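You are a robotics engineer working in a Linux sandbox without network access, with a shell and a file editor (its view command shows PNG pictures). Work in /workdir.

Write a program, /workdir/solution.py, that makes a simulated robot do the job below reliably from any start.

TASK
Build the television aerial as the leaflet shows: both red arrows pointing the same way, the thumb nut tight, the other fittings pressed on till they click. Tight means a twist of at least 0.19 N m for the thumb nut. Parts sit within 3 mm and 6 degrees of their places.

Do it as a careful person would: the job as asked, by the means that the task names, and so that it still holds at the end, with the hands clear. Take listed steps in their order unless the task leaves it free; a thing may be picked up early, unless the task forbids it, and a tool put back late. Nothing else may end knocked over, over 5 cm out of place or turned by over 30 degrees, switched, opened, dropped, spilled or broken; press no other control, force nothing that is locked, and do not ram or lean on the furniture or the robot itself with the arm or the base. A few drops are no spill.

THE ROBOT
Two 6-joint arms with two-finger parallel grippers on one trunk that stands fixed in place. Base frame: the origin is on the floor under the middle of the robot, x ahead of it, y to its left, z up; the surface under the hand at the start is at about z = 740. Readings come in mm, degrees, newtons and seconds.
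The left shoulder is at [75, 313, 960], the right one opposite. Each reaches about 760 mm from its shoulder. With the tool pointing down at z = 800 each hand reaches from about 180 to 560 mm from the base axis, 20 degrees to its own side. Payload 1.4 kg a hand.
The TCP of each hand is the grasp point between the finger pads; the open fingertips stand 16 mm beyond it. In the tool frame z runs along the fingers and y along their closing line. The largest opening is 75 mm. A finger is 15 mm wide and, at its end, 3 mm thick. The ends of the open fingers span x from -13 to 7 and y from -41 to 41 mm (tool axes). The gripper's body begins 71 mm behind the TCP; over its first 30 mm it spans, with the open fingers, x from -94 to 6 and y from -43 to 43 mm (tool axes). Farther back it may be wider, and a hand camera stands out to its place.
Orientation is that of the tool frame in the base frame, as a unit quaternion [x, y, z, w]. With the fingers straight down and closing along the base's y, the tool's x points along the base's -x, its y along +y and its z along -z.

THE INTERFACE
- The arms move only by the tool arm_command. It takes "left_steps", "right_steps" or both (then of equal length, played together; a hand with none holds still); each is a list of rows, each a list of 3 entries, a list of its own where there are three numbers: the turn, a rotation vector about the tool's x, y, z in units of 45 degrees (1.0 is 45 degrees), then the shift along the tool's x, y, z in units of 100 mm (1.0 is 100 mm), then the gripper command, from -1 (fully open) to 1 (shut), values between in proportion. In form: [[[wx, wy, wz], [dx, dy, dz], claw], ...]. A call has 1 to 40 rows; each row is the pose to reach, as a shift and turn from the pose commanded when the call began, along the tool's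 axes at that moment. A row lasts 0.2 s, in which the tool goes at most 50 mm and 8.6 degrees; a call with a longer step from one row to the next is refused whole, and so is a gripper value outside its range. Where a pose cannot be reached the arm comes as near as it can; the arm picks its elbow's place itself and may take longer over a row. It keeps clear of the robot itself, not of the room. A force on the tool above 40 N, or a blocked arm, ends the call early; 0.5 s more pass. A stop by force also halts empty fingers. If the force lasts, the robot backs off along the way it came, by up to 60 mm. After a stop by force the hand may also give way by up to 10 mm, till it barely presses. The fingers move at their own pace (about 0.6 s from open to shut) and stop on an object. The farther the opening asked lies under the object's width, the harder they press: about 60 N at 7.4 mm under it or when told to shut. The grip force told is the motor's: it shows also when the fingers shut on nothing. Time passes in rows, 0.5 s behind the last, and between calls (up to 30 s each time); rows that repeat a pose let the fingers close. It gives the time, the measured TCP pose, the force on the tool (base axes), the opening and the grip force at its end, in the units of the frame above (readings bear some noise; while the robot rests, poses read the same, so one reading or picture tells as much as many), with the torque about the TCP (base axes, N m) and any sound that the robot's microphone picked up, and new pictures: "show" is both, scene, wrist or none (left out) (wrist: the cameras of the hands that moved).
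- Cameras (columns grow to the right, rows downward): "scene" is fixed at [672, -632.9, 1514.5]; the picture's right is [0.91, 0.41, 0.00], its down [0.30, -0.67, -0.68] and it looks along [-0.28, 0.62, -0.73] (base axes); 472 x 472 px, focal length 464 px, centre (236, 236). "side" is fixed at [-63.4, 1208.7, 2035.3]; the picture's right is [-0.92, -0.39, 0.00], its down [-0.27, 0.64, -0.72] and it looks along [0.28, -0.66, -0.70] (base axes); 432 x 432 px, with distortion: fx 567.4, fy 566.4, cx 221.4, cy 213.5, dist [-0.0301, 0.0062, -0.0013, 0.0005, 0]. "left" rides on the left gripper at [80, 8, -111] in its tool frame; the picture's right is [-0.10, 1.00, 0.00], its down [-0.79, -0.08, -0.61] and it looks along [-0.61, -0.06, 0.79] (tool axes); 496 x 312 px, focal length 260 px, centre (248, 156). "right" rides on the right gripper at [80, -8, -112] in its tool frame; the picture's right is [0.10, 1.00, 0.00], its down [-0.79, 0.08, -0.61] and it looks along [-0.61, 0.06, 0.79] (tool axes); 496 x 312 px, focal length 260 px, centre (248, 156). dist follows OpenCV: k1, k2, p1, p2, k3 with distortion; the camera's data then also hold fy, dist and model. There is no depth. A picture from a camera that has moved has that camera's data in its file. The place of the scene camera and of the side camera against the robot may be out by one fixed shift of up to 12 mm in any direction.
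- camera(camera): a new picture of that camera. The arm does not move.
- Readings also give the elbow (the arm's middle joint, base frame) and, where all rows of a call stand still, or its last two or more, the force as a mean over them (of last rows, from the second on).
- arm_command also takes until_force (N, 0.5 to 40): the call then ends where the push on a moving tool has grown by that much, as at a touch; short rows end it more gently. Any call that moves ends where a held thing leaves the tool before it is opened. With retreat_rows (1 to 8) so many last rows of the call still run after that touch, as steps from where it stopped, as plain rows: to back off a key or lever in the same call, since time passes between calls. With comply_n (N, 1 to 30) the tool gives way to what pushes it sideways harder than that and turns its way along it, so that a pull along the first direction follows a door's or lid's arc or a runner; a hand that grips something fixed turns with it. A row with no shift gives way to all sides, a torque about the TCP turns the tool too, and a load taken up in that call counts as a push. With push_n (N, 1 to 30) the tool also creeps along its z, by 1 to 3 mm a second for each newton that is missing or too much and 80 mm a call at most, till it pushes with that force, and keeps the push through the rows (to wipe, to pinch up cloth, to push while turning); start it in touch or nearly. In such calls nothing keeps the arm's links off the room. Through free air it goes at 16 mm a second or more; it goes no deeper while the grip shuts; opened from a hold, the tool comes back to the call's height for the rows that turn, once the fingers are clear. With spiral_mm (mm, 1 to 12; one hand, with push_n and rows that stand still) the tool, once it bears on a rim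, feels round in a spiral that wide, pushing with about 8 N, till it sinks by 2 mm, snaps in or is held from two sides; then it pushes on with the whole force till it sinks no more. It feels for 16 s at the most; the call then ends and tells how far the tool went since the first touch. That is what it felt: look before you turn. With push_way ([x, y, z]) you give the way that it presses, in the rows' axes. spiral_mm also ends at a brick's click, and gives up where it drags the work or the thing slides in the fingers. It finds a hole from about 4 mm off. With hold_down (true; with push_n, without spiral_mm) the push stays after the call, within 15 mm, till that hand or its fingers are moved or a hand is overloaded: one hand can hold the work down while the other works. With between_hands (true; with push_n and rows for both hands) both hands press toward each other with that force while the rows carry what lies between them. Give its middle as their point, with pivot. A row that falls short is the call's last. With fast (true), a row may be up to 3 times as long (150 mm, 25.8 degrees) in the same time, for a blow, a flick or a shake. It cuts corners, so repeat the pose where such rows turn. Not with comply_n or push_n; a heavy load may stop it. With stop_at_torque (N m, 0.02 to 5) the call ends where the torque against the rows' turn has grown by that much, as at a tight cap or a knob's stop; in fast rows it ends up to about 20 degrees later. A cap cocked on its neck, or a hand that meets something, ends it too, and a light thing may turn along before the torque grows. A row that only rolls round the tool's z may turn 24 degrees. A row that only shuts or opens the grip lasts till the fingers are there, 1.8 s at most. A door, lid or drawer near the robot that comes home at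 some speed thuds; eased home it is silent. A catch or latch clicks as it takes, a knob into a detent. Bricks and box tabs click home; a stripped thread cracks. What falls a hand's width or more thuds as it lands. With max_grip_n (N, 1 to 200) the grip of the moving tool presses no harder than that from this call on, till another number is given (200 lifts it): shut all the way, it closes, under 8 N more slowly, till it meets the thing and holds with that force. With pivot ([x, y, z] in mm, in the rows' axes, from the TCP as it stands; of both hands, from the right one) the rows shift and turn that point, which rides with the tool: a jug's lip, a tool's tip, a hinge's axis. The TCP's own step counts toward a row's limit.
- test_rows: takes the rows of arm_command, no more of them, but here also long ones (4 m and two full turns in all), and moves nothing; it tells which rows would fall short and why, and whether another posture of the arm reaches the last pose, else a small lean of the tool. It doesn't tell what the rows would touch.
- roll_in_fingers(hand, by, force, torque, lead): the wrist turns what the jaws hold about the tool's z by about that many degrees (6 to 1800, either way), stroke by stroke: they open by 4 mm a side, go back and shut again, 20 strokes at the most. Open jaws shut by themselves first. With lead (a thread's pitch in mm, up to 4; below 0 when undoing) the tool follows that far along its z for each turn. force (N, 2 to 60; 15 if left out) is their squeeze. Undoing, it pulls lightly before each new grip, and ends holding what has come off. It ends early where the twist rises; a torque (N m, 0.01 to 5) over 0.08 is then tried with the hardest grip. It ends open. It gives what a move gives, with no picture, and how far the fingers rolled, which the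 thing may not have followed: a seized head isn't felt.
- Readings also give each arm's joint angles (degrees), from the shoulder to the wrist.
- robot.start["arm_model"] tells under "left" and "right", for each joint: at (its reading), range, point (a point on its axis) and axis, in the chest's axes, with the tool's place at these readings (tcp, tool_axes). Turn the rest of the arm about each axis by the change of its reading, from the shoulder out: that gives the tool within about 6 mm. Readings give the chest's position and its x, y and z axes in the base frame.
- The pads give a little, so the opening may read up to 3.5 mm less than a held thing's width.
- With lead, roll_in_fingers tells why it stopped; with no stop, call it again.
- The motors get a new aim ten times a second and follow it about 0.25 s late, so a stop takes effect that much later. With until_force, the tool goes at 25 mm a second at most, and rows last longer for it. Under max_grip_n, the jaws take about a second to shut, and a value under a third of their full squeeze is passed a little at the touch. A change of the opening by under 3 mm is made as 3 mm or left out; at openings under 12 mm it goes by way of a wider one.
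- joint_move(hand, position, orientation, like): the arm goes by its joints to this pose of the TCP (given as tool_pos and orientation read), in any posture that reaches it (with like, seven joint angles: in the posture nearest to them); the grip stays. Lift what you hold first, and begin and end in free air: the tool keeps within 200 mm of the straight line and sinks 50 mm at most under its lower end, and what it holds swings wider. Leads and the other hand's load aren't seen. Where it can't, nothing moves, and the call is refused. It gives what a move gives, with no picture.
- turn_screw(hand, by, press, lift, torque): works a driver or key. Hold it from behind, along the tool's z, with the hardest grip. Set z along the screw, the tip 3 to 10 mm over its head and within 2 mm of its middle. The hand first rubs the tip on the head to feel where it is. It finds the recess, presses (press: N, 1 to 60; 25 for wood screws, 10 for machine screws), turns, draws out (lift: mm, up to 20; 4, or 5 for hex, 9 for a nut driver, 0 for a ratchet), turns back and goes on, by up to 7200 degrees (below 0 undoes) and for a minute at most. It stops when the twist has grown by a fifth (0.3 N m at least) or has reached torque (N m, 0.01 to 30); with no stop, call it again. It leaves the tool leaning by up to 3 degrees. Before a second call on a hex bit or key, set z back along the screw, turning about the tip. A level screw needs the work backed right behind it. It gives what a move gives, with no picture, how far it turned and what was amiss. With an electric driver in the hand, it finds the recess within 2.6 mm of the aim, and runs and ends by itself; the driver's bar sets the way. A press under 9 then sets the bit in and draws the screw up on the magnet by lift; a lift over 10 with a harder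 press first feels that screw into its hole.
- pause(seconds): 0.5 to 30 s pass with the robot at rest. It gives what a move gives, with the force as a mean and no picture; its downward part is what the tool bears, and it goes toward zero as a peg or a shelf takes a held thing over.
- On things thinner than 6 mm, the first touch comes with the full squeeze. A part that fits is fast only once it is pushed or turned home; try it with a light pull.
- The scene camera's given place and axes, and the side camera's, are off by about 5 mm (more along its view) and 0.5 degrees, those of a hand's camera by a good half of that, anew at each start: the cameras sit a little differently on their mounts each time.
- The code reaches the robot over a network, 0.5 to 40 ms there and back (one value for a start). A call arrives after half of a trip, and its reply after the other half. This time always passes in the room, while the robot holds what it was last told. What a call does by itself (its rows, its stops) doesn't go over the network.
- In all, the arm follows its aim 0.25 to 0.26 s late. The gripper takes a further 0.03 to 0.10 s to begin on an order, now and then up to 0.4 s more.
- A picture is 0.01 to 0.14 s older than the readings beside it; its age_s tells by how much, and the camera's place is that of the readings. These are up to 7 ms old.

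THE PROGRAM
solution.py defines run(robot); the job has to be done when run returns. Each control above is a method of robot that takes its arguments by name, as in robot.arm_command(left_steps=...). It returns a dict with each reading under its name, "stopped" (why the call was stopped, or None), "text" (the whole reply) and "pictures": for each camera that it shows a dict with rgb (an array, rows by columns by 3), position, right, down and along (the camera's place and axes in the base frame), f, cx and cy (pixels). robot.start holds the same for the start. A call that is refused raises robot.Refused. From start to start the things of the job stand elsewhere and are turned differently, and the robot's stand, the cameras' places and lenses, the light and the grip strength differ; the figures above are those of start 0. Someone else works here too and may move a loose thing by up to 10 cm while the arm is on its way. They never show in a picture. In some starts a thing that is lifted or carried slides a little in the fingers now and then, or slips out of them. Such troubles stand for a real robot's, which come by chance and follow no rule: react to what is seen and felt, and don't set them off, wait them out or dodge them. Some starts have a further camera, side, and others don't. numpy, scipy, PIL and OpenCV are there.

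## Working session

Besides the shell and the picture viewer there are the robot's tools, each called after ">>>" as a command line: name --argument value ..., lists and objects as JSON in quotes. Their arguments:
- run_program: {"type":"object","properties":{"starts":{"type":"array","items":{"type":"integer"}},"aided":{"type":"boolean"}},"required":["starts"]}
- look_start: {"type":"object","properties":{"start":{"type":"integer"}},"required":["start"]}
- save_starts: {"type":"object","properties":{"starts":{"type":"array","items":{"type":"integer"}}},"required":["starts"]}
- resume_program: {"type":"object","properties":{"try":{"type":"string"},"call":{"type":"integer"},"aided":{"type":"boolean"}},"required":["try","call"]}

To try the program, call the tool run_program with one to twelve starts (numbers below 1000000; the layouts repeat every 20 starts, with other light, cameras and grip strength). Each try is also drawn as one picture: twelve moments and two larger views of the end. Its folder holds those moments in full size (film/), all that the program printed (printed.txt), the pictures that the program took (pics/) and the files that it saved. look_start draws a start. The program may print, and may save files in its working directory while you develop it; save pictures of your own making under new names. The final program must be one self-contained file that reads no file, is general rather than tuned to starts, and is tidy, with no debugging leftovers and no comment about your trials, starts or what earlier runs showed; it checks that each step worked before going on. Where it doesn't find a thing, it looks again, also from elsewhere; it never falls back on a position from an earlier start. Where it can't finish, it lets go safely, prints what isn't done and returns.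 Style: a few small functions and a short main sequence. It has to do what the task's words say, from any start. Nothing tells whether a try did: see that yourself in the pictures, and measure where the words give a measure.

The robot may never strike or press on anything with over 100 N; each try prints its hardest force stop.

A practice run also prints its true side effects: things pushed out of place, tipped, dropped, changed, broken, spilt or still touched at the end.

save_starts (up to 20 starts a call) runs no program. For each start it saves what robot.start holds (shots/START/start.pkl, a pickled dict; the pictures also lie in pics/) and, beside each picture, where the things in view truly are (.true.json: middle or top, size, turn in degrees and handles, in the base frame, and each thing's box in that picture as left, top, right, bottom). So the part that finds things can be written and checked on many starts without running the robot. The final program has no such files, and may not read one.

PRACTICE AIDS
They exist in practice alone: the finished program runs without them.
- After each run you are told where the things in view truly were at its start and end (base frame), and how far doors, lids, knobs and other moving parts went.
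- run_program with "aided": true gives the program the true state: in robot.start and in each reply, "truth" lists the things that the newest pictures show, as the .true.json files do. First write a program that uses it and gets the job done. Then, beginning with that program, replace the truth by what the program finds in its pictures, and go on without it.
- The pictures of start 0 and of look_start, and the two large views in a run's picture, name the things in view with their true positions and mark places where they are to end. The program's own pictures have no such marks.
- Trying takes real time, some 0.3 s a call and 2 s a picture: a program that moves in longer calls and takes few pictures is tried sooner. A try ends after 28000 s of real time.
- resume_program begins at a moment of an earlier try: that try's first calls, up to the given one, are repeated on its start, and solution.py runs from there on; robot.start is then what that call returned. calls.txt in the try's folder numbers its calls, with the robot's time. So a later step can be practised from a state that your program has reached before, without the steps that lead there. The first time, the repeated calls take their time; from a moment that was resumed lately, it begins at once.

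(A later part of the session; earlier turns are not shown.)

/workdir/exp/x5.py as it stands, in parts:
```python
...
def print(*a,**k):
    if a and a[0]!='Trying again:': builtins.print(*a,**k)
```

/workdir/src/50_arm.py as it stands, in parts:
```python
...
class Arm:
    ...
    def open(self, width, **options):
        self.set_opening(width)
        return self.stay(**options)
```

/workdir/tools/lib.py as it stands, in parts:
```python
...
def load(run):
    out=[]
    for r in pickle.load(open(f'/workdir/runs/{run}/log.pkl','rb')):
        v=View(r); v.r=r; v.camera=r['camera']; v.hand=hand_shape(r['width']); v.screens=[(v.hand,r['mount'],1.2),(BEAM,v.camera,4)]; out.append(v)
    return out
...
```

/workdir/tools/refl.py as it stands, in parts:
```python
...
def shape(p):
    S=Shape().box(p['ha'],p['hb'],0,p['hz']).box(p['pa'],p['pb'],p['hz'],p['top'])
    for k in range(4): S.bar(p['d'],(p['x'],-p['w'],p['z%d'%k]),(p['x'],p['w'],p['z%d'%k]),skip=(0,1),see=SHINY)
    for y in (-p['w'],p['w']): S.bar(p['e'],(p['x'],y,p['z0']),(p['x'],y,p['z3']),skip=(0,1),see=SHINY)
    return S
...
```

View /workdir/runs/071_start140/film.png

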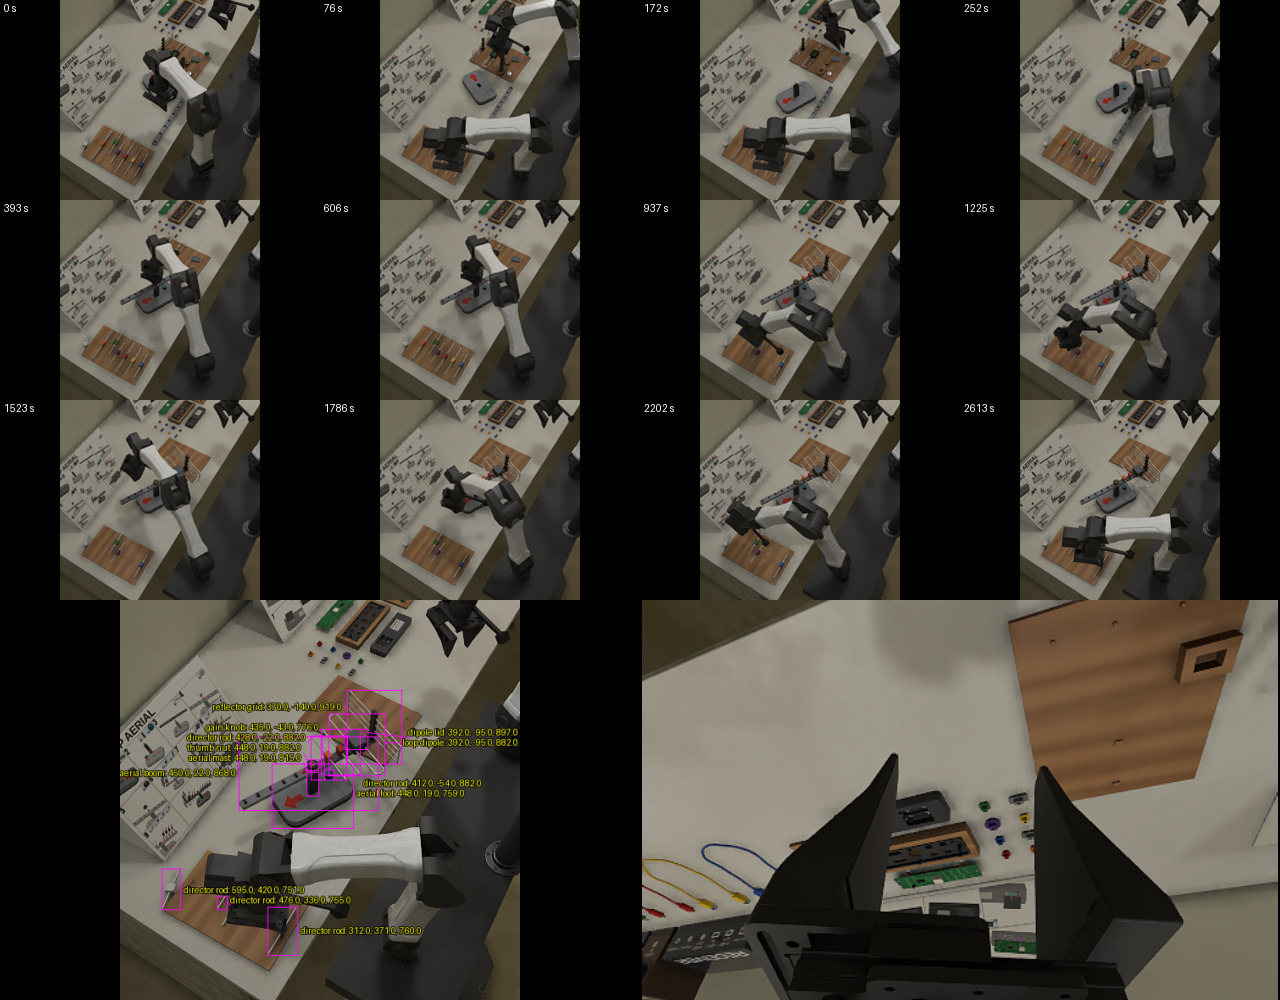

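```bash
cd /workdir && ls runs/071_start140/pics | grep png | awk -F_ '{print $0}' | sed -n '1,400p' | tr '\n' ' ' | cut -c1-6000; echo; ls runs/071_start140/film; ls tools; sed -n 1,60p tools/replay.py
```

```text
000_left.png 000_right.png 000_scene.png 000_side.png 001_right.png 003_left.png 005_left.png 006_left.png 007_left.png 009_left.png 010_left.png 013_right.png 014_right.png 015_right.png 017_right.png 018_right.png 019_right.png 021_right.png 023_right.png 025_right.png 027_right.png 033_right.png 034_right.png 036_right.png 052_right.png 053_right.png 055_right.png 065_right.png 066_right.png 068_right.png 069_right.png 071_right.png 076_right.png 077_right.png 079_right.png 088_right.png 090_right.png 100_right.png 103_left.png 104_left.png 109_left.png 111_left.png 112_left.png 115_left.png 116_left.png 124_left.png 127_right.png 128_right.png 130_right.png 135_right.png 136_right.png 137_right.png 139_right.png 150_right.png 152_right.png 153_right.png 154_right.png 159_right.png 160_right.png 162_right.png 171_right.png 174_left.png 175_left.png 182_left.png 189_left.png 196_left.png 202_left.png 209_left.png 215_left.png 222_left.png 228_left.png 235_left.png 241_left.png 248_left.png 260_left.png 276_left.png 292_left.png 311_left.png 321_left.png 322_right.png 324_right.png 325_right.png 326_right.png 327_right.png 333_right.png 334_right.png 335_right.png 347_right.png 348_right.png 350_right.png 351_right.png 356_right.png 357_right.png 358_right.png 369_right.png 384_right.png 385_right.png 386_right.png 387_right.png 393_right.png 394_right.png 395_right.png 403_right.png 405_left.png 406_left.png 408_left.png 409_left.png 414_left.png 415_left.png 416_left.png 427_left.png 428_left.png 430_left.png 431_left.png 436_left.png 437_left.png 438_left.png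 451_left.png 452_left.png 454_left.png 455_left.png 456_left.png 461_left.png 462_left.png 467_left.png 468_left.png 469_left.png 470_left.png 472_left.png 473_left.png 474_left.png 475_left.png 476_left.png 477_left.png 478_left.png 479_left.png 481_left.png 482_left.png 483_left.png 484_left.png 485_left.png 486_left.png 487_left.png 488_left.png 490_left.png 491_left.png 492_left.png 493_left.png 494_left.png 495_left.png 496_left.png 497_left.png 498_left.png 500_left.png 501_left.png 502_left.png 503_left.png 504_left.png 505_left.png 506_left.png 507_left.png 508_left.png 510_left.png 511_left.png 512_left.png 513_left.png 514_left.png 515_left.png 516_left.png 517_left.png 518_left.png 520_left.png 521_left.png 522_left.png 523_left.png 526_left.png 527_left.png 528_left.png 529_left.png 530_left.png 531_left.png 533_left.png 534_left.png 535_left.png 536_left.png 537_left.png 538_left.png 539_left.png 540_left.png 541_left.png 542_left.png 543_left.png 545_left.png 546_left.png 547_left.png 548_left.png 549_left.png 550_left.png 551_left.png 552_left.png 553_left.png 554_left.png 555_left.png 556_left.png 558_left.png 559_left.png 560_left.png 561_left.png 562_left.png 563_left.png 564_left.png 565_left.png 566_left.png 567_left.png 568_left.png 569_left.png 571_left.png 572_left.png 573_left.png 576_left.png 577_left.png 578_left.png 579_left.png 580_left.png 581_left.png 582_left.png 583_left.png 584_left.png 585_left.png 587_left.png 588_left.png 589_left.png 590_left.png 591_left.png 592_left.png 593_left.png 594_left.png 595_left.png 596_left.png 597_left.png 598_left.png 599_left.png 600_left.png 601_left.png 602_left.png 604_left.png 605_left.png 606_left.png 607_left.png 608_left.png 609_left.png 610_left.png 612_right.png 613_right.png 615_left.png 616_left.png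 617_left.png 618_left.png 620_left.png 621_left.png 622_left.png 623_left.png 624_left.png 625_left.png 626_left.png 629_left.png 630_left.png 631_left.png 632_left.png 633_left.png 634_left.png 635_left.png 636_left.png 637_left.png 638_left.png 640_left.png 641_left.png 642_left.png 643_left.png 644_left.png 645_left.png 646_left.png 647_left.png 648_left.png 649_left.png 650_left.png 651_left.png 652_left.png 653_left.png 654_left.png 656_right.png 658_right.png 660_left.png 661_left.png 662_left.png 663_left.png 664_left.png 665_left.png 666_left.png 667_left.png 668_left.png 669_left.png 670_left.png 671_left.png 674_left.png 675_left.png 676_left.png 678_left.png 679_left.png 680_left.png 681_left.png 682_left.png 683_left.png 684_left.png 685_left.png 686_left.png 687_left.png 688_left.png 689_left.png 690_left.png 691_left.png 692_left.png 693_left.png 694_left.png 695_left.png 696_left.png 698_left.png 699_left.png 700_left.png 701_left.png 702_left.png 703_left.png 704_left.png 706_right.png 707_right.png 709_left.png 710_left.png 711_left.png 712_left.png 713_left.png 714_left.png 715_left.png 716_left.png 717_left.png 721_left.png 722_left.png 723_left.png 724_left.png 725_left.png 726_left.png 727_left.png 728_left.png 729_left.png 730_left.png 731_left.png 732_left.png 733_left.png 734_left.png 735_left.png 736_left.png 737_left.png 738_left.png 739_left.png 740_left.png 742_left.png 743_left.png 744_left.png 745_left.png 746_left.png 748_right.png 749_right.png 751_left.png 752_left.png 753_left.png 754_left.png 755_left.png 756_left.png 758_right.png 759_right.png 761_left.png 762_left.png 763_left.png 764_left.png 766_left.png 767_left.png 768_left.png 769_left.png 770_left.png 

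00_0s.png
01_76s.png
02_172s.png
03_252s.png
04_393s.png
05_606s.png
06_937s.png
07_1225s.png
08_1523s.png
09_1786s.png
10_2202s.png
11_2613s.png
armfit.py
b.py
base.py
boomlog.py
boomturn.py
cal.py
calls.py
clicks.py
cmd.py
crop.py
ed.py
ekf.py
fall.py
fb.py
fing.py
footq.py
fq.py
fsum.py
kin.py
lib.py
models.py
mont.py
nutdepth.py
nutend.py
nutfull.py
oor.py
oor2.py
ortho.py
p.py
pb.py
pf.py
pr.py
q.py
refl.py
replay.py
rt.py
shape.py
show.py
st.py
stack.py
stiff.py
stops.py
sum.py
sv.py
sv2.py
svm.py
svt.py
sw.py
tab.py
tab2.py
vis.py
vw.py
why.py
"""replay.py RUNDIR [time-of-state] : runs solution.py against the recorded replies"""
import sys,pickle,cv2,glob,numpy as np
def rdir(r): return sorted(glob.glob('/workdir/runs/*_start%s'%r if '_' not in r else '/workdir/runs/'+r))[-1]
class End(BaseException): pass
class Replay:
    class Refused(Exception): pass
    def __init__(s,run,t=None):
        s.tape=pickle.load(open(rdir(run)+'/tape.pkl','rb')); s.k=0
        if t: s.k=[k for k,e in enumerate(s.tape) if abs(e[2].get('t',-1)-t)<.051][-1]
        s.start=s.get()
    def get(s):
        r=dict(s.tape[s.k][2]); s.k+=1; r['pictures']={n:{**p,'rgb':cv2.imdecode(p['rgb'],1)} for n,p in r['pictures'].items()}; return r
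    def __getattr__(s,name):
        def f(**k):
            if s.k>=len(s.tape) or s.tape[s.k][0]!=name or {x for x in k if 'steps' in x}!={x for x in s.tape[s.k][1] if 'steps' in x}: raise End(name)
            return s.get()
        return f
if __name__=='__main__':
    G={'LOUD':True}; exec(compile(open('/workdir/solution.py').read(),'/workdir/solution.py','exec'),G)
    try: G['run'](Replay(sys.argv[1],float(sys.argv[2]) if sys.argv[2:] else None))
    except End as e: print('END of tape',e)
```

```bash
cd /workdir && cat src/82_hands.py
```

```text
# ---------------------------------------------------------------- taking and placing

def shows(world, view, part):
    """Takes in what a picture shows of a part; None if it can't tell. Few edges show on a dark part,
    and those of the foot are faint against the table."""
    quality, n = world.track(view, part, .45 * part.plain)
    if quality > .45 * part.plain or n and world.track(view, part, .55 * part.plain, 3)[0] > .55 * part.plain:
        return True
    return None if not n or part.name == 'foot' and quality > .33 else False


def see(world, arm, *parts):
    """Takes in the hand's newest picture, which has to show some parts where they are thought to be."""
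    view = picture(world, arm)
    seen = [shows(world, view, part) for part in parts]
    for part, shown in zip(parts, seen):
        if shown is False and not (part.holder and seen[-1]):
            raise Astray(part)
    return view


def grasp(world, arm, part, grip, width, opening):
    """Comes down on a part under the camera's eye and shuts the fingers on it."""
    planned = world.where(part)
    arm.set_opening(opening)
    travel(world, arm, planned @ grip @ shift(0, 0, -BACK_OFF), show=True)
    view = see(world, arm, *part.lineage()[::-1])
    if apart(planned, world.where(part))[0] > 15 or not part.holder and world.right_way_round(view, part) < -1.2:
        raise Astray(part)
    arm.line(world.where(part) @ grip @ shift(0, 0, -16), show=True)
    see(world, arm, *part.lineage()[::-1])
    arm.line(world.where(part) @ grip @ shift(0, 0, -10), 4)
    if arm.line(world.where(part) @ grip, 3, free=False):
        arm.open(0)
    if not -4.5 < arm.width - width < 2.5:
        arm.open(opening)
        arm.line(arm.tool @ shift(0, 0, -BACK_OFF), free=False)
        raise Trouble('the fingers have missed the %s' % part.name)


def take_hold(world, arm, part, grip):
    """Books a part as held, centred between the fingers and square to them."""
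    pose = inv(arm.tool) @ world.where(part)
    seen, across = apply(pose @ grip, PAD), grip[:3, 1] * [1, 1, arm.width < 6 or abs(grip[2, 1]) > .5]
    pose = shift(seen * [1, 0, 1]) @ aligning(pose[:3, :3] @ unit(across), Y) @ shift(-seen) @ pose
    world.put(part, pose, spread(1, .3, 1, 1, 2.5, 1, about=inv(pose) @ shift(PAD)), arm)
    arm.load, arm.held = part, arm.width


def see_load(world, arm, *others, wary=True):
    """Takes in a picture of the held part, which may have slid or swung in the fingers, and of other parts.
    A swing is believed only if it shows against another background too."""
    part = arm.load
    view, pad = see(world, arm, *others), inv(part.pose) @ shift(PAD)
    down = pad @ aligning(Z, unit(-arm.tool[2, :3] * [1, 0, 1]))
    world.loosen(part, spread(.15, .05, .15, .1, .3, .1, about=pad))
    before, pose, results = world.snapshot(), part.pose, []
    for favour, slid, swung in ((.24, 0, 0), (.16, 3, 0), (.13, 9, 0), (0, 3, 12), (0, 3, -12), (0, 3, 28), (0, 3, -28)):
        if swung and max(result[0] for result in results) > .86:
            break
        if slid:
            swing = 10 if swung or part.body[:, 0].max() > 50 else 3
            world.loosen(part, spread(1, 0, 5 if swung else 3, 1, swing, 1, about=down))
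        part.pose = part.pose @ shift(slid * down[:3, 2]) @ pad @ turn(Y, swung) @ inv(pad)
        quality, angle = world.track(view, part, .4 * part.plain)[0] / part.plain, apart(pose, part.pose)[1]
        results.append((favour + quality - .003 * angle, angle, world.snapshot()))
        world.go_back(before)
    _, angle, after = max(results, key=lambda result: result[0])
    if wary and angle > 9:
        arm.line(shift(10 * Z) @ arm.tool, 5, show=True)
        return see_load(world, arm, *others, wary=False)
    world.go_back(after)


def pick_up(world, part, leg, lift=True):
    arm = leg.arm
    grasp(world, arm, part, leg.grip, leg.width, leg.openings[0])
    take_hold(world, arm, part, leg.grip)
    if lift:
        arm.line(shift(0, 0, 10) @ arm.tool, 4, free=False)
        arm.line(shift(0, 0, 12 + part.depth) @ arm.tool, 10, show=True)
        see_load(world, arm)


def let_go(world, arm, opening, pose, covariance, holder=None):
    """Opens the fingers and draws the hand back."""
    part, arm.load = arm.load, None
    world.put(part, pose, covariance, holder)
    part.last = world.middle(part)
    arm.open(opening)
    arm.line(arm.tool @ shift(0, 0, -BACK_OFF), 8, free=False, show=True)


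def drag(world, part, leg):
    """Slides a part over the table."""
    arm = leg.arm
    pick_up(world, part, leg, lift=False)
    goal = leg.settled @ inv(part.pose)
    arm.line(shift(*goal[:2, 3], arm.tool[2, 3] + 2) @ frame(goal[:3, :3]), 3, free=False)
    let_go(world, arm, leg.openings[1], leg.settled, spread(3, 3, 1, 1, 1, 3))


def check_room(world, part, pose):
    """Makes sure that the hand, as it now holds a part, can bring it to a pose."""
    arm = part.holder
    q, hand = arm.solve(pose @ inv(part.pose)), hand_bodies(arm.width)[REST_OF_HAND]
    if arm.leeway(q) < 0 or world.room(arm, q, hand, world.obstacles(arm)) < -1.5:
        raise Trouble('the %s has shifted too far in the fingers' % part.name)


def set_down(world, part, leg):
    """Leaves the held part on the table or a board."""
    arm = leg.arm
    travel(world, arm, shift(0, 0, 25) @ leg.target @ inv(part.pose), show=True)
    see_load(world, arm)
    arm.line(shift(0, 0, 6) @ leg.target @ inv(part.pose), 6)
    arm.line(shift(0, 0, -1.5) @ leg.target @ inv(part.pose), 2, free=False)
    arm.bear(-1.5 * Z, PAD)
    let_go(world, arm, leg.openings[1], leg.settled, spread(2, 2, 1, 1, 1, 3))


def height(world, part):
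    """How far a part stands over its seat."""
    return (inv(world.where(part.base) @ part.seat) @ world.where(part))[2, 3]


def carry_to(world, part, goal, pace, **options):
    """Moves a held part straight to a pose that is given in the frame of its base."""
    return part.holder.line(world.where(part.base) @ goal @ inv(part.pose), pace, **options)


def miss(world, part, goal):
    return gap(world.where(part.base) @ goal, world.where(part))


def settle(world, part, goal):
    """Brings a held part to a pose in free air, by the arm's readings."""
    for _ in range(4):
        part.holder.target = part.holder.q
        carry_to(world, part, goal, 2)
        if norm(miss(world, part, goal)[:2]) < .6:
            break
    if norm(miss(world, part, goal)[:3]) > 7:
        raise Trouble('something is in the way of the %s' % part.name)


def hover(world, part, goal):
    """Brings a held part to a pose in free air, guided by pictures of it and its base."""
    for _ in range(3):
        carry_to(world, part, goal @ shift(2 * Z), 6, show=True)
        see_load(world, part.holder, *part.base.lineage()[::-1])
        if norm(miss(world, part, goal @ shift(2 * Z)) * [1, 1, 1, 70, 70, 70]) < 4:
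            break
    settle(world, part, goal)


def arrive(world, part, seat):
    """Carries the held part to over its seat. The boom would hide the mast, so it comes from the side."""
    arm, over = part.holder, part.depth + 3 + 14 * (part.name == 'boom')
    aside = -22 * SIDE[arm.hand] * np.sign((seat @ inv(part.pose))[1, 1]) * (part.name == 'boom')
    check_room(world, part, world.where(part.base) @ seat)
    stations = arm.solve(np.array([world.where(part.base) @ seat @ shift(0, k * aside, over + up) @ inv(part.pose)
                                   for up in (19, 6) for k in (1, -1.35)]))
    travel(world, arm, stations[np.minimum(arm.leeway(stations), 5).argmax()], show=True)
    see_load(world, arm, *part.base.lineage()[::-1])
    if aside:
        hover(world, part, seat @ shift(0, 0, over))
    hover(world, part, seat @ shift(0, 0, part.depth + 3))
    check_room(world, part, world.where(part.base) @ seat)


def wipes(world, part, seat):
    """Ways of wiping the held part over the rim of its seat, as poses: it is tilted so that an edge dips in,
    drawn along till that edge catches, and righted."""
    arm, level = part.holder, np.eye(4)
    for k in range(8):
        way, aside = apply(turn(Z, 45 + 90 * k + 45 * (k // 4)), [X, 1.5 * (k // 4) * Y])
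        tilt = turn(np.cross(Z, way), -6 if part.name in ('mast', 'lid') else 6)
        poses = np.array([seat @ shift(aside + along * way + (part.depth + up) * Z) @ M for along, up, M in (
            (1.8, 4.5, tilt), (1.8, -4, tilt), (-6, -4, tilt), (-4, -5, level), (0, -6.5, level))])
        if arm.leeway(arm.solve(world.where(part.base) @ poses @ inv(part.pose))).min() > 0:
            yield poses


def wipe(world, part, seat, poses, look):
    """Lifts the held part off the rim that it has landed on, and wipes it over the rim at that height."""
    arm, excess = part.holder, height(world, part) - part.depth
    if excess > 8:
        raise Trouble('something lies on the seat of the %s' % part.name)
    world.jostle(.2, .2)
    arm.line(shift((6 + max(0, -excess)) * Z) @ arm.tool, 3, free=False)
    if look:
        hover(world, part, seat @ shift(0, 0, part.depth + 4 + max(0, excess)))
    poses = shift(max(excess, -4) * Z) @ poses
    settle(world, part, poses[0])
    arm.glide(*zip((7, 12, 6, 5), world.where(part.base) @ poses[1:] @ inv(part.pose)), free=False)


def enter(world, part, seat):
    """Lowers the held part onto its seat and presses it home. Where it doesn't click, it is given up only
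    once it can't fall: a deep seat tells by the height that it has taken the part, and the lid lies safely anyhow."""
    arm, rim = part.holder, part.depth
    patience = 0 if part.depth > 10 else 2 * len(part.failures) if part.name == 'lid' else 9 - len(part.failures)
    arm.clicked = False
    carry_to(world, part, seat @ shift(0, 0, part.depth - 8), 1.2, free=False)
    for k, poses in enumerate([None, *wipes(world, part, seat)]):
        if k:
            rim = height(world, part)
            wipe(world, part, seat, poses, k % 2 == 0)
        if norm(miss(world, part, seat)[:2]) > 6 or height(world, part) > max(part.depth - .6, rim - 1.5, 4.4):
            continue
        if height(world, part) < part.depth - 2:
            carry_to(world, part, seat @ shift(-2.5 * Z), 2, free=False)
        patience -= 1
        if (press(arm, part.pose[:3, 3], (8, 11, 13, 15, 17, 19, 22) if part.catch else (3, 5))
                or patience < 0 and -5 < height(world, part) < max(4.4, 2 + part.depth / 4)):
            return
    raise Trouble("the %s doesn't go in" % part.name)


def press(arm, point, forces):
    """Presses down harder and harder, at a point of the tool, till something clicks or gives way.
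    A click at the first touch doesn't show that the catch holds, so a firm push follows it."""
    level, firm = arm.tool[2, 3], 17 * arm.clicked
    for force in forces:
        if arm.clicked and force > firm or arm.tool[2, 3] < level - 9 or not arm.bear(-force * Z, point):
            break
    arm.relax()
    return arm.clicked


def tamp(world, part):
    """Presses on a seated part with the tips of the shut fingers, which can't cant it. Tells whether it clicks."""
    ways = [(pointing(part.top * Z, yaw, pitch), np.array([1 + 5.75 * np.sign(pitch), 0, 15.8]))
            for yaw in range(0, 360, 15) for pitch in range(-20, 50, 10)]
    options = [(strain(arm, world.where(part) @ pose @ shift(-tip), True), arm, pose @ shift(-tip), tip)
               for arm in world.arms for pose, tip in ways]
    for price, arm, pose, tip in sorted(options, key=lambda option: option[0]):
        if price < np.inf and fitting(world, arm, world.where(part) @ pose, 0, world.obstacles(arm, [part]), 25)[1]:
            arm.open(0)
            travel(world, arm, world.where(part) @ shift(25 * Z) @ pose, show=True)
            see(world, arm, *part.lineage()[::-1])
            arm.line(world.where(part) @ shift(4 * Z) @ pose, 4)
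            arm.clicked = False
            arm.line(world.where(part) @ shift(-2.5 * Z) @ pose, 1.5, free=False)
            press(arm, tip, (8, 11, 14, 17, 20, 24, 28))
            arm.line(shift(30 * Z) @ arm.tool, 6, free=False)
            world.jostle(.5, .3)
            world.put(part, part.pose @ shift(-height(world, part) * arm.clicked * Z), spread(.5, .5, 1, 1, 1, 1), part.base)
            return arm.clicked
    return False


def holds_fast(part):
    """Whether a held part stays where it is under a light pull."""
    arm, level = part.holder, part.holder.tool[2, 3]
    arm.bear(4.5 * Z, part.pose[:3, 3])
    fast = arm.tool[2, 3] < level + 3
    arm.relax()
    return fast


def confirm(world, part):
    """Whether a part is seen where it is thought to be, from the hand's present place or from another."""
    arm, ways = part.leg.arm, []
    view = picture(world, arm)
    while view is not None:
        if [shows(world, view, link) for link in part.lineage()[::-1]][-1]:
            return True
        view = look_at(world, world.middle(part), 170, ways, [arm]) if len(ways) < 2 else None
    return False


def fit_on(world, part, leg, seated):
    """Puts the held part on its seat, lets go and looks whether it sits."""
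    arm = leg.arm
    seat = inv(world.where(part.base)) @ leg.target
    arm.clicked = seated and part.catch and holds_fast(part)
    if not arm.clicked:
        arrive(world, part, seat)
        enter(world, part, seat)
    world.jostle(.5, .3)
    proud = part.catch and not arm.clicked
    let_go(world, arm, leg.openings[1], part.seat @ shift(2 * proud * Z), spread(.4, .4, 1.5, .7, .7, 1), part.base)
    home = arm.clicked or not part.catch
    if not confirm(world, part):
        raise Astray(part)
    if not (height(world, part) < 2.5 if home else tamp(world, part)):
        raise Trouble("the %s isn't home" % part.name)
```

```bash
cd /workdir && cat src/70_moves.py src/89_job.py
```

```text
# ---------------------------------------------------------------- getting about

def within_limits(arm, q):
    return np.clip(q, LOW + 5 + arm.errors[1], HIGH - 5 + arm.errors[1])


def lifted(arm, q, z):
    """A posture with the tool raised to a height, and drawn in as far as that needs."""
    G = arm.frames(q)[6]
    G[2, 3] = max(G[2, 3], z)
    inward = unit((shoulder(arm.hand) - G[:3, 3]) * [1, 1, 0])
    Q = arm.solve(np.array([shift(inward * d) @ G for d in range(0, 200, 10)]))
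    return within_limits(arm, Q[np.argmax((Q[:, 2] > 40) & (Q[:, 3] < 88))])


def rest(hand):
    return inverse(hand, pointing((270, 420 * SIDE[hand], 1000), 25 * SIDE[hand], 10))


def stride(a, b):
    """Roughly how far the hand goes between two postures."""
    return norm((b - a) * [8, 8, 6, 4, 3, 3])


def on_the_way(a, b):
    return np.linspace(a, b, int(stride(a, b) / 14) + 2)[1:]


def explore(arm, start, goal, clear):
    """A way through clear postures, if one is found by growing a tree from each end, at random and toward the other."""
    rng, trees = np.random.default_rng(0), ([[start]], [[goal]])
    for k in range(600):
        aim = within_limits(arm, rng.normal(trees[k % 2][rng.integers(len(trees[k % 2]))][-1], rng.choice([4, 15, 30])))
        for tree in trees[::(-1) ** k]:
            path = min(tree, key=lambda path: stride(path[-1], aim))
            postures = list(itertools.takewhile(clear, on_the_way(path[-1], aim)))
            if not postures:
                break
            tree.append(path + postures[-1:])
            aim = postures[-1]
        if stride(trees[0][-1][-1], trees[1][-1][-1]) < 1:
            path = trees[0][-1] + trees[1][-1][-2::-1]
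            for n in range(len(path) - 2, 0, -1):
                if all(map(clear, on_the_way(path[n - 1], path[n + 1]))):
                    del path[n]
            return path
    return None


def route(world, arm, goal):
    """Postures that lead to the goal posture with room to spare."""
    boxes, hand, start = world.obstacles(arm, now=True), world.hand(arm), arm.q
    ends = [world.room(arm, q, hand, boxes) for q in (start, goal)]

    def spare(q, wanted):
        room = world.room(arm, q, hand, boxes)
        need = min(wanted, ends[0] - 1 + stride(q, start) / 9, ends[1] - 1 + stride(q, goal) / 9)
        return min(room - need, 100 * (room - min(*ends, 6) + 1.5))

    def margin(path, enough):
        worst = FAR
        for q in np.random.default_rng(0).permutation(np.concatenate([on_the_way(a, b) for a, b in zip(path, path[1:])])):
            worst = min(worst, spare(q, 24))
            if worst < enough:
                break
        return worst

    heights = [forward(arm.hand, q)[2, 3] for q in (start, goal)]
    paths, detours = [[start, goal]], []
    for z in sorted([min(heights) + 30, *(max(heights) + np.array([0, 35, 70, 110, 160, 220]))]):
        up, down = lifted(arm, start, z), lifted(arm, goal, z)
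        paths += [[start, up, goal], [start, down, goal], [start, up, down, goal]]
        detours.append([start, up, rest(arm.hand), down, goal])
    best, chosen = -25, None
    for path in paths + detours:
        value = margin(path, best)
        if value > best:
            best, chosen = value, path
        if best >= 0:
            break
    if best < -12:
        chosen = (explore(arm, start, goal, lambda q: spare(q, 16) > -2) or chosen
                  or explore(arm, start, goal, lambda q: spare(q, 8) > -2))
    if chosen is None:
        raise Trouble('no free way for the %s arm' % arm.hand)
    return [q for k, q in enumerate(chosen) if k == 0 or np.abs(q - chosen[k - 1]).max() > .3 or k == len(chosen) - 1]


def go(world, arm, q, **options):
    """Takes an arm through free air to a posture."""
    for _ in range(3):
        if arm.sweep(route(world, arm, q), **options):
            return
        arm.rebase()
        if norm(arm.force) > 10:
            break
    raise Trouble('the %s arm was stopped on its way' % arm.hand)


def travel(world, arm, goal, **options):
    """Takes an arm to a posture or a tool pose, with the other arm out of the way."""
    for other in world.arms:
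        if other is not arm and np.abs(other.q - rest(other.hand)).max() > 12:
            go(world, other, rest(other.hand))
    go(world, arm, arm.solve(goal) if goal.ndim == 2 else goal, **options)


def effort(arm, Q):
    return norm((Q - arm.q) * [1, 1, .7, .5, .5, .4])


def viewpoint(world, arm, point, distance, unlike, facing, room):
    """A posture whose camera has a clear view of a point: from another direction than those
    in `unlike`, and as much along the line `facing` as may be. Gives its price too."""
    sight = unit(np.array([-.33, 0, .94]))
    poses = np.array([pointing((0, 0, 0), yaw, pitch) for yaw in range(-180, 180, 15) for pitch in (-20, -5, 10, 25, 40)])
    spans = np.repeat([1, 1.2, 1.5, 2], len(poses))
    poses = np.tile(poses, (4, 1, 1))
    ways = poses[:, :3, :3] @ sight
    poses[:, :3, 3] = point - ways * distance * spans[:, None] - poses[:, :3, :3] @ arm.mount[:3, 3]
    Q = arm.solve(poses)
    cost = effort(arm, Q) + 200 * spans + 40 * np.abs(ways[:, 2] + .88) - 300 * np.minimum(np.abs(ways @ facing), .6)
    for other in unlike:
        cost += 200 * np.exp(-(norm(ways - other) / .45) ** 2)
    boxes, hand = world.obstacles(arm), world.hand(arm)
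    tall = [(BEAM, np.eye(4))] + [(p.shape, inv(world.where(p))) for p in world.known()
                                  if arm not in p.lineage() and norm(world.where(p)[:2, 3] - point[:2]) > 20]
    for k in np.argsort(cost):
        eye = apply(poses[k], arm.mount[:3, 3])
        if arm.leeway(Q[k]) > 7 and world.room(arm, Q[k], hand, boxes) > room and not any(
                hidden(S.solids, apply(M, eye), apply(M, [point - 30 * ways[k]]), 10)[0] for S, M in tall):
            return cost[k] + norm(point - shoulder(arm.hand)) / 2, arm, Q[k], ways[k]
    return np.inf, arm, None, None


def look_at(world, point, distance, unlike, arms=None, facing=0 * Z, room=20):
    """Takes a picture of a point, if it can be seen; its direction is added to the list `unlike`."""
    _, arm, q, way = min((viewpoint(world, arm, point, distance, unlike, facing, room) for arm in arms or world.arms),
                         key=lambda option: option[0])
    if q is None:
        return None
    travel(world, arm, q, show=True)
    unlike.append(way)
    return picture(world, arm)


def picture(world, arm):
    """The newest picture of a hand's camera, tied to the big things in it."""
    view = world.picture(arm)
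    for part in world.known():
        if part.seat is None:
            world.track(view, part, .58)
    return view


# ---------------------------------------------------------------- the job

def move(world, part):
    """Makes one move with a part: to its seat, or to a place from where it can be taken better.
    Tells whether the part is fitted."""
    seated = part.holder is part.base
    if seated and part.name == 'nut':
        tighten(world, part)
        return True
    if part.holder is None:
        locate(world, part)
    leg = plan(world, part)[0]
    if leg is None:
        examine_neighbours(world, part)
        raise Trouble('no way was found to move the %s' % part.name)
    part.leg = leg
    if part.name == 'boom' and leg.width < 6:
        drag(world, part, leg)
        return False
    if leg.arm.load is None:
        pick_up(world, part, leg, not seated)
        if not seated and apart(inv(part.pose), leg.grip)[1] > 6:
            leg = part.leg = plan(world, part)[0] or leg
    if leg.settled is not None:
        set_down(world, part, leg)
    elif part.name == 'nut':
        start_nut(world, part, leg)
    else:
        fit_on(world, part, leg, seated)
        return True
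    return False


def withdraw(world):
    """Takes the hands a little away from whatever they are near."""
    for arm in world.arms:
        arm.lag = np.zeros(6)
        arm.relax()
        near = world.room(arm, arm.q, world.hand(arm), world.obstacles(arm, now=True)) < 10
        if not arm.load and (near or arm.claw == 1):
            arm.open(max(arm.width + 8, 30))
        if near:
            arm.line(shift(30 * Z) @ arm.tool if arm.load else arm.tool @ shift(-30 * Z), 6, free=False)


def put_aside(world, part):
    """Sets a held part down wherever there is room."""
    for anyhow in (False, True):
        leg = Planner(world, part, [world.where(part)] * 2 + waystations(world, part, anyhow), aside=True).solve()[0]
        if leg:
            part.leg = leg
            return set_down(world, part, leg)
    raise Trouble('there is no place to put the %s down' % part.name)


def recover(world, part, trouble):
    """Gets ready to go on after a mishap."""
    if part.leg:
        part.failures.append(part.leg)
    lost, held = getattr(trouble, 'part', None), any(arm.load for arm in world.arms)
    if lost is part and part.holder and not held:
        world.forget(part)
    withdraw(world)
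    if lost not in (None, part) or part.base is None:
        world.jostle(0, 0)
        if lost and lost.holder:
            world.loosen(lost, spread(.7, .7, .7, 1, 1, 3))
        locate(world, world.parts['foot'])
    elif held:
        put_aside(world, part)


def persist(world, part, action):
    """Repeats an action on a part till it tells that it is done, and tries again where something goes wrong."""
    trouble, deadline = None, world.time() + 1500
    for _ in range(20):
        if world.time() > deadline:
            break
        try:
            if trouble:
                recover(world, part, trouble)
            trouble = None
            if action(world, part):
                part.fitted = True
                return
        except Trouble as mishap:
            print('Trying again:', mishap)
            trouble = mishap
    raise Trouble('the %s could not be put in place' % part.name)


def stand_clear(world):
    """Puts down what is still held and takes both hands away."""
    for arm in world.arms:
        try:
            withdraw(world)
            if arm.load:
                put_aside(world, arm.load)
            go(world, arm, rest(arm.hand))
        except (Trouble, world.robot.Refused) as trouble:
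            print('While standing clear:', trouble)
```

```bash
cd /workdir && cat tools/mont.py; python3 - <<'E'
import json,glob,cv2,numpy as np
fs=sorted(glob.glob('runs/071_start140/pics/*_left.png'))
sel=[f for f in fs if 445<=int(f.split('/')[-1][:3])<=475]
ims=[]
for f in sel:
    j=json.load(open(f[:-4]+'.json'))
    print(f.split('/')[-1],{k:(np.round(v,2).tolist() if not isinstance(v,(str,dict)) else v) for k,v in j.items() if k in('position','along','t','age_s')})
    im=cv2.imread(f); cv2.putText(im,f.split('/')[-1][:3],(5,20),0,.7,(0,255,255),2); ims.append(im)
ims=ims[:12]
while len(ims)%3: ims.append(ims[0]*0)
cv2.imwrite('exp/m140.png',np.vstack([np.hstack(ims[i:i+3]) for i in range(0,len(ims),3)]))
E
```

```text
#!/usr/bin/env python3
"""mont.py [-s scale] [-c cols] [-r] [-g gain] [-k x0,y0,x1,y1] files -> v/a.png"""
import sys,cv2,numpy as np,argparse,os
ap=argparse.ArgumentParser(); ap.add_argument('-s',type=float,default=1); ap.add_argument('-c',type=int,default=3); ap.add_argument('-r',action='store_true'); ap.add_argument('-g',type=float,default=1); ap.add_argument('-k'); ap.add_argument('-o',default='/workdir/v/a.png'); ap.add_argument('f',nargs='+')
a=ap.parse_args()
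ims=[]
for f in a.f:
    im=cv2.imread(f)
    if a.k: x0,y0,x1,y1=map(int,a.k.split(',')); im=im[y0:y1,x0:x1]
    if a.r: im=im[::-1,::-1]
    im=cv2.resize(im,None,fx=a.s,fy=a.s,interpolation=cv2.INTER_CUBIC if a.s>=1 else cv2.INTER_AREA)
    if a.g!=1: im=(255*(im/255.)**(1/a.g)).astype(np.uint8)
    im=np.ascontiguousarray(im); cv2.putText(im,os.path.basename(f)[:-4],(3,14),0,0.5,(0,255,255),1)
    ims.append(im)
H=max(i.shape[0] for i in ims); W=max(i.shape[1] for i in ims); c=min(a.c,len(ims)); r=-(-len(ims)//c)
o=np.zeros((H*r,W*c,3),np.uint8)
for k,i in enumerate(ims): o[k//c*H:k//c*H+i.shape[0],k%c*W:k%c*W+i.shape[1]]=i
cv2.imwrite(a.o,o); print(o.shape)
451_left.png {'position': [313.7, 39.6, 1009.3], 'along': [0.73, -0.42, -0.54], 'age_s': 0.04}
452_left.png {'position': [269.9, 376.2, 908.6], 'along': [0.74, -0.05, -0.67], 'age_s': 0.02}
454_left.png {'position': [394.9, 303.3, 906.0], 'along': [-0.32, 0.67, -0.67], 'age_s': 0.04}
455_left.png {'position': [354.5, 243.6, 884.9], 'along': [-0.0, 0.85, -0.53], 'age_s': 0.03}
456_left.png {'position': [355.2, 253.6, 858.2], 'along': [0.01, 0.85, -0.52], 'age_s': 0.03}
461_left.png {'position': [352.1, 260.7, 868.7], 'along': [0.01, 0.85, -0.53], 'age_s': 0.02}
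462_left.png {'position': [349.9, 243.1, 1024.5], 'along': [0.15, 0.82, -0.55], 'age_s': 0.02}
467_left.png {'position': [370.1, 223.5, 981.1], 'along': [0.07, 0.74, -0.67], 'age_s': 0.05}
468_left.png {'position': [245.7, 389.3, 978.1], 'along': [0.71, -0.25, -0.67], 'age_s': 0.02}
469_left.png {'position': [174.9, 356.3, 1004.7], 'along': [0.54, -0.05, -0.84], 'age_s': 0.03}
470_left.png {'position': [328.3, 357.3, 885.1], 'along': [0.89, -0.05, -0.44], 'age_s': 0.02}
472_left.png {'position': [444.2, 273.8, 911.0], 'along': [0.06, 0.74, -0.67], 'age_s': 0.04}
473_left.png {'position': [369.8, 229.8, 1014.0], 'along': [0.13, 0.28, -0.95], 'age_s': 0.02}
474_left.png {'position': [475.5, 249.9, 926.3], 'along': [-0.08, 0.53, -0.84], 'age_s': 0.03}
475_left.png {'position': [349.5, 260.2, 878.4], 'along': [0.88, 0.18, -0.45], 'age_s': 0.02}
```

View /workdir/exp/m140.png

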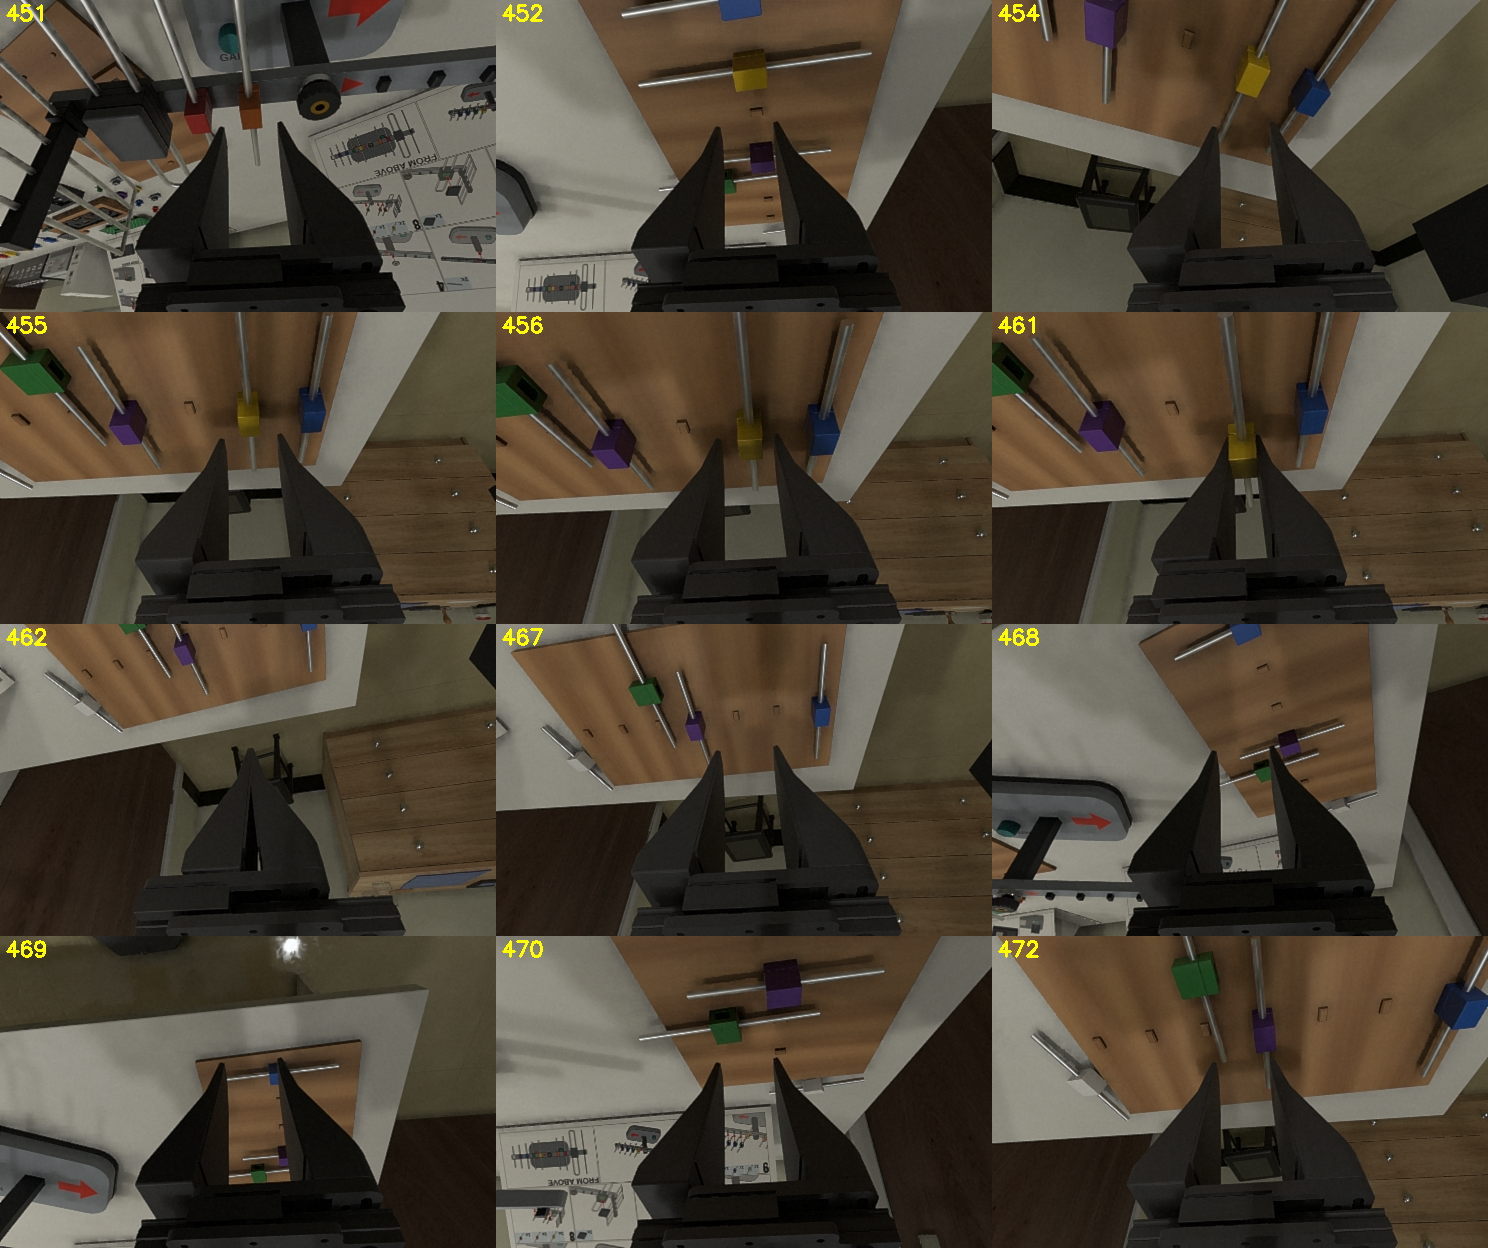

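```bash
cd /workdir && python3 - <<'E'
import cv2,numpy as np
ims=[]
for s in range(141,150):
    im=cv2.imread(f'runs/071_start{s}/film.png')
    import glob
    f=sorted(glob.glob(f'runs/071_start{s}/film/11_*.png'))[0]
    im=cv2.imread(f); print(s,im.shape)
    im=cv2.resize(im,(500,int(500*im.shape[0]/im.shape[1])),interpolation=cv2.INTER_CUBIC)
    im=(255*(im/255.)**(1/1.3)).astype(np.uint8)
    cv2.putText(im,str(s),(5,22),0,.8,(0,255,255),2); ims.append(im)
H=max(i.shape[0] for i in ims)
ims=[np.pad(i,((0,H-i.shape[0]),(0,0),(0,0))) for i in ims]
cv2.imwrite('exp/ends071.png',np.vstack([np.hstack(ims[i:i+3]) for i in range(0,9,3)]))
E
grep -n -i -B1 -A8 "reflector" src/30_parts.py | cut -c1-200 | head -70; for r in 054 067 071; do echo run $r; grep -h "has slipped" runs/${r}_start*/printed.txt | sort | uniq -c; done; echo; grep -l "has slipped" runs/*/printed.txt | wc -l
```

```text
141 (400, 640, 3)
142 (400, 640, 3)
143 (400, 640, 3)
144 (400, 640, 3)
145 (400, 640, 3)
146 (400, 640, 3)
147 (400, 640, 3)
148 (400, 640, 3)
149 (400, 640, 3)
4-
5:STUDS = dict(reflector=-178, dipole=-128, red=-82, orange=-46, yellow=46, green=81, blue=116, purple=151, white=186)
6-ROD_LENGTHS = dict(red=171, orange=161, yellow=151, green=141, blue=131, purple=121, white=111)
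7:ORDER = ('mast', 'knob', 'boom', 'washer', 'nut', 'dipole', 'reflector', 'lid', *ROD_LENGTHS)
8-SHINY = .2
9-PAD = np.array([1, 0, 10.])
10-
11-
12-def foot_shape():
13-    top = 28.3
14-    S = Shape().box(200, 120, 1.3, top, r=30).box(204, 123.8, 0, 1.3, r=32).mark(rect(25.2, 16, top))
15-    half = [[31.5, 9.4, top], [61.5, 9.4, top], [61.5, 23.7, top]]
--
53-
54:def reflector_shape():
55-    S = Shape().box(13.5, 23.4, 0, 15.3).box(9.2, 14.8, 15.3, 97.6)
56-    for z in (11.6, 34, 56, 78):
57-        S.bar(3.8, (0, -106, z), (0, 106, z), skip=(0, 1), see=SHINY)
58-    for y in (-103.8, 103.8):
59-        S.bar(3.2, (0, y, 11.6), (0, y, 78), skip=(0, 1), see=SHINY)
60-    return S
61-
62-
--
159-        + by_the_ends(11.8, 23.6, (65, 77, 90, 103, 115), short=12),
160:        reflector=grips((0, 0, 82), along, 9.6, upright) + grips((0, 0, 90), across, 15, upright)
161-        + grips((0, 0, 90), across, 15, every, 20, 2),
162-        lid=shallow(7, along, 35.7, range(-20, 41, 10)) + shallow(7, across, 47.8, range(-20, 41, 10))
163-        + grips((0, 0, 9), along, 35.7, every, 30) + grips((0, 0, 9), across, 47.8, every, 30),
164-        washer=shallow(.8, across, 25, (0, -8, 8, 16, 24, 32)),
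165-        nut=grips((0, 0, 10), across, 26.3, range(-10, 31, 10)) + grips((0, 0, 9), across, 26.3, every, 20, 2)
166-        + by_the_ends(7, 14, [0]),
167-        knob=shallow(4.5, across, 23.2, range(-30, 41, 10)) + grips((0, 0, 8), across, 23.2, every, 10, 2)
168-        + by_the_ends(8, 16, [0])).get(name, [])
--
184-        self.turns = np.array([turn(Z, a) for a in np.arange(symmetry) * 360 / symmetry])
185:        self.plain = .6 if name in ('dipole', 'reflector') else .85 if name in ROD_LENGTHS else 1
186-        self.body = shape.boxes[body]
187-        self.middle, self.top = self.body.mean(0), 17 if name == 'dipole' else shape.boxes[..., 2].max()
188-        self.rests = [self.resting(M) for M in (np.eye(4), *falls)]
189-        self.leans = [self.resting(turn(Y, angle)) for angle in (68, 112) if name in ROD_LENGTHS]
190-        self.pose = self.holder = self.state = self.last = self.shadow = self.leg = None
191-        self.fitted, self.sought, self.failures = False, False, []
192-        self.base, self.seat, self.depth, self.catch = None, None, 0, name not in ('boom', 'washer', 'nut')
193-
--
219-        Part('mast', mast_shape(), 2, [BLACK], (SIDEWAYS, FORWARD), home=shift(-55, 80.3, 8) @ turn(Z, 90)),
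220:        Part('reflector', reflector_shape(), 2, [BLACK], (FORWARD,), body=1, home=shift(120, 0, 8)),
221-        Part('knob', knob_shape(), 24, [((.25, .56, .58), .1, .9)], (SIDEWAYS, OVER), tip=20),
222-        Part('lid', lid_shape(), 2, [((.43, .44, .48), .1, .62)], (OVER, SIDEWAYS, FORWARD)),
223-        Part('nut', nut_shape(), 24, [((.28, .28, .29), 0, .45), PAINT['yellow']], (OVER, SIDEWAYS), tip=20),
224-        Part('washer', washer_shape(), 24, [((.86, .88, .91), .4, 3)])]
225-    parts += [Part(name, rod_shape(length), 2, [PAINT[name]], (FORWARD, OVER), tip=15)
226-              for name, length in ROD_LENGTHS.items()]
227-    kit = {part.name: part for part in parts}
228-    places = [('mast', 'foot', (0, 0, 8.3), 20), ('knob', 'foot', (-62, -15, 28.5), 10.5), ('boom', 'mast', (0, 0, 109.5), 11),
run 054
      1 Trying again: the knob has slipped
      1 Trying again: the white has slipped
run 067
      1 Trying again: the boom has slipped
      1 Trying again: the nut has slipped
run 071
      1 Trying again: the boom has slipped
      1 Trying again: the green has slipped
      1 Trying again: the nut has slipped
      1 Trying again: the white has slipped
      1 Trying again: the yellow has slipped

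20
```

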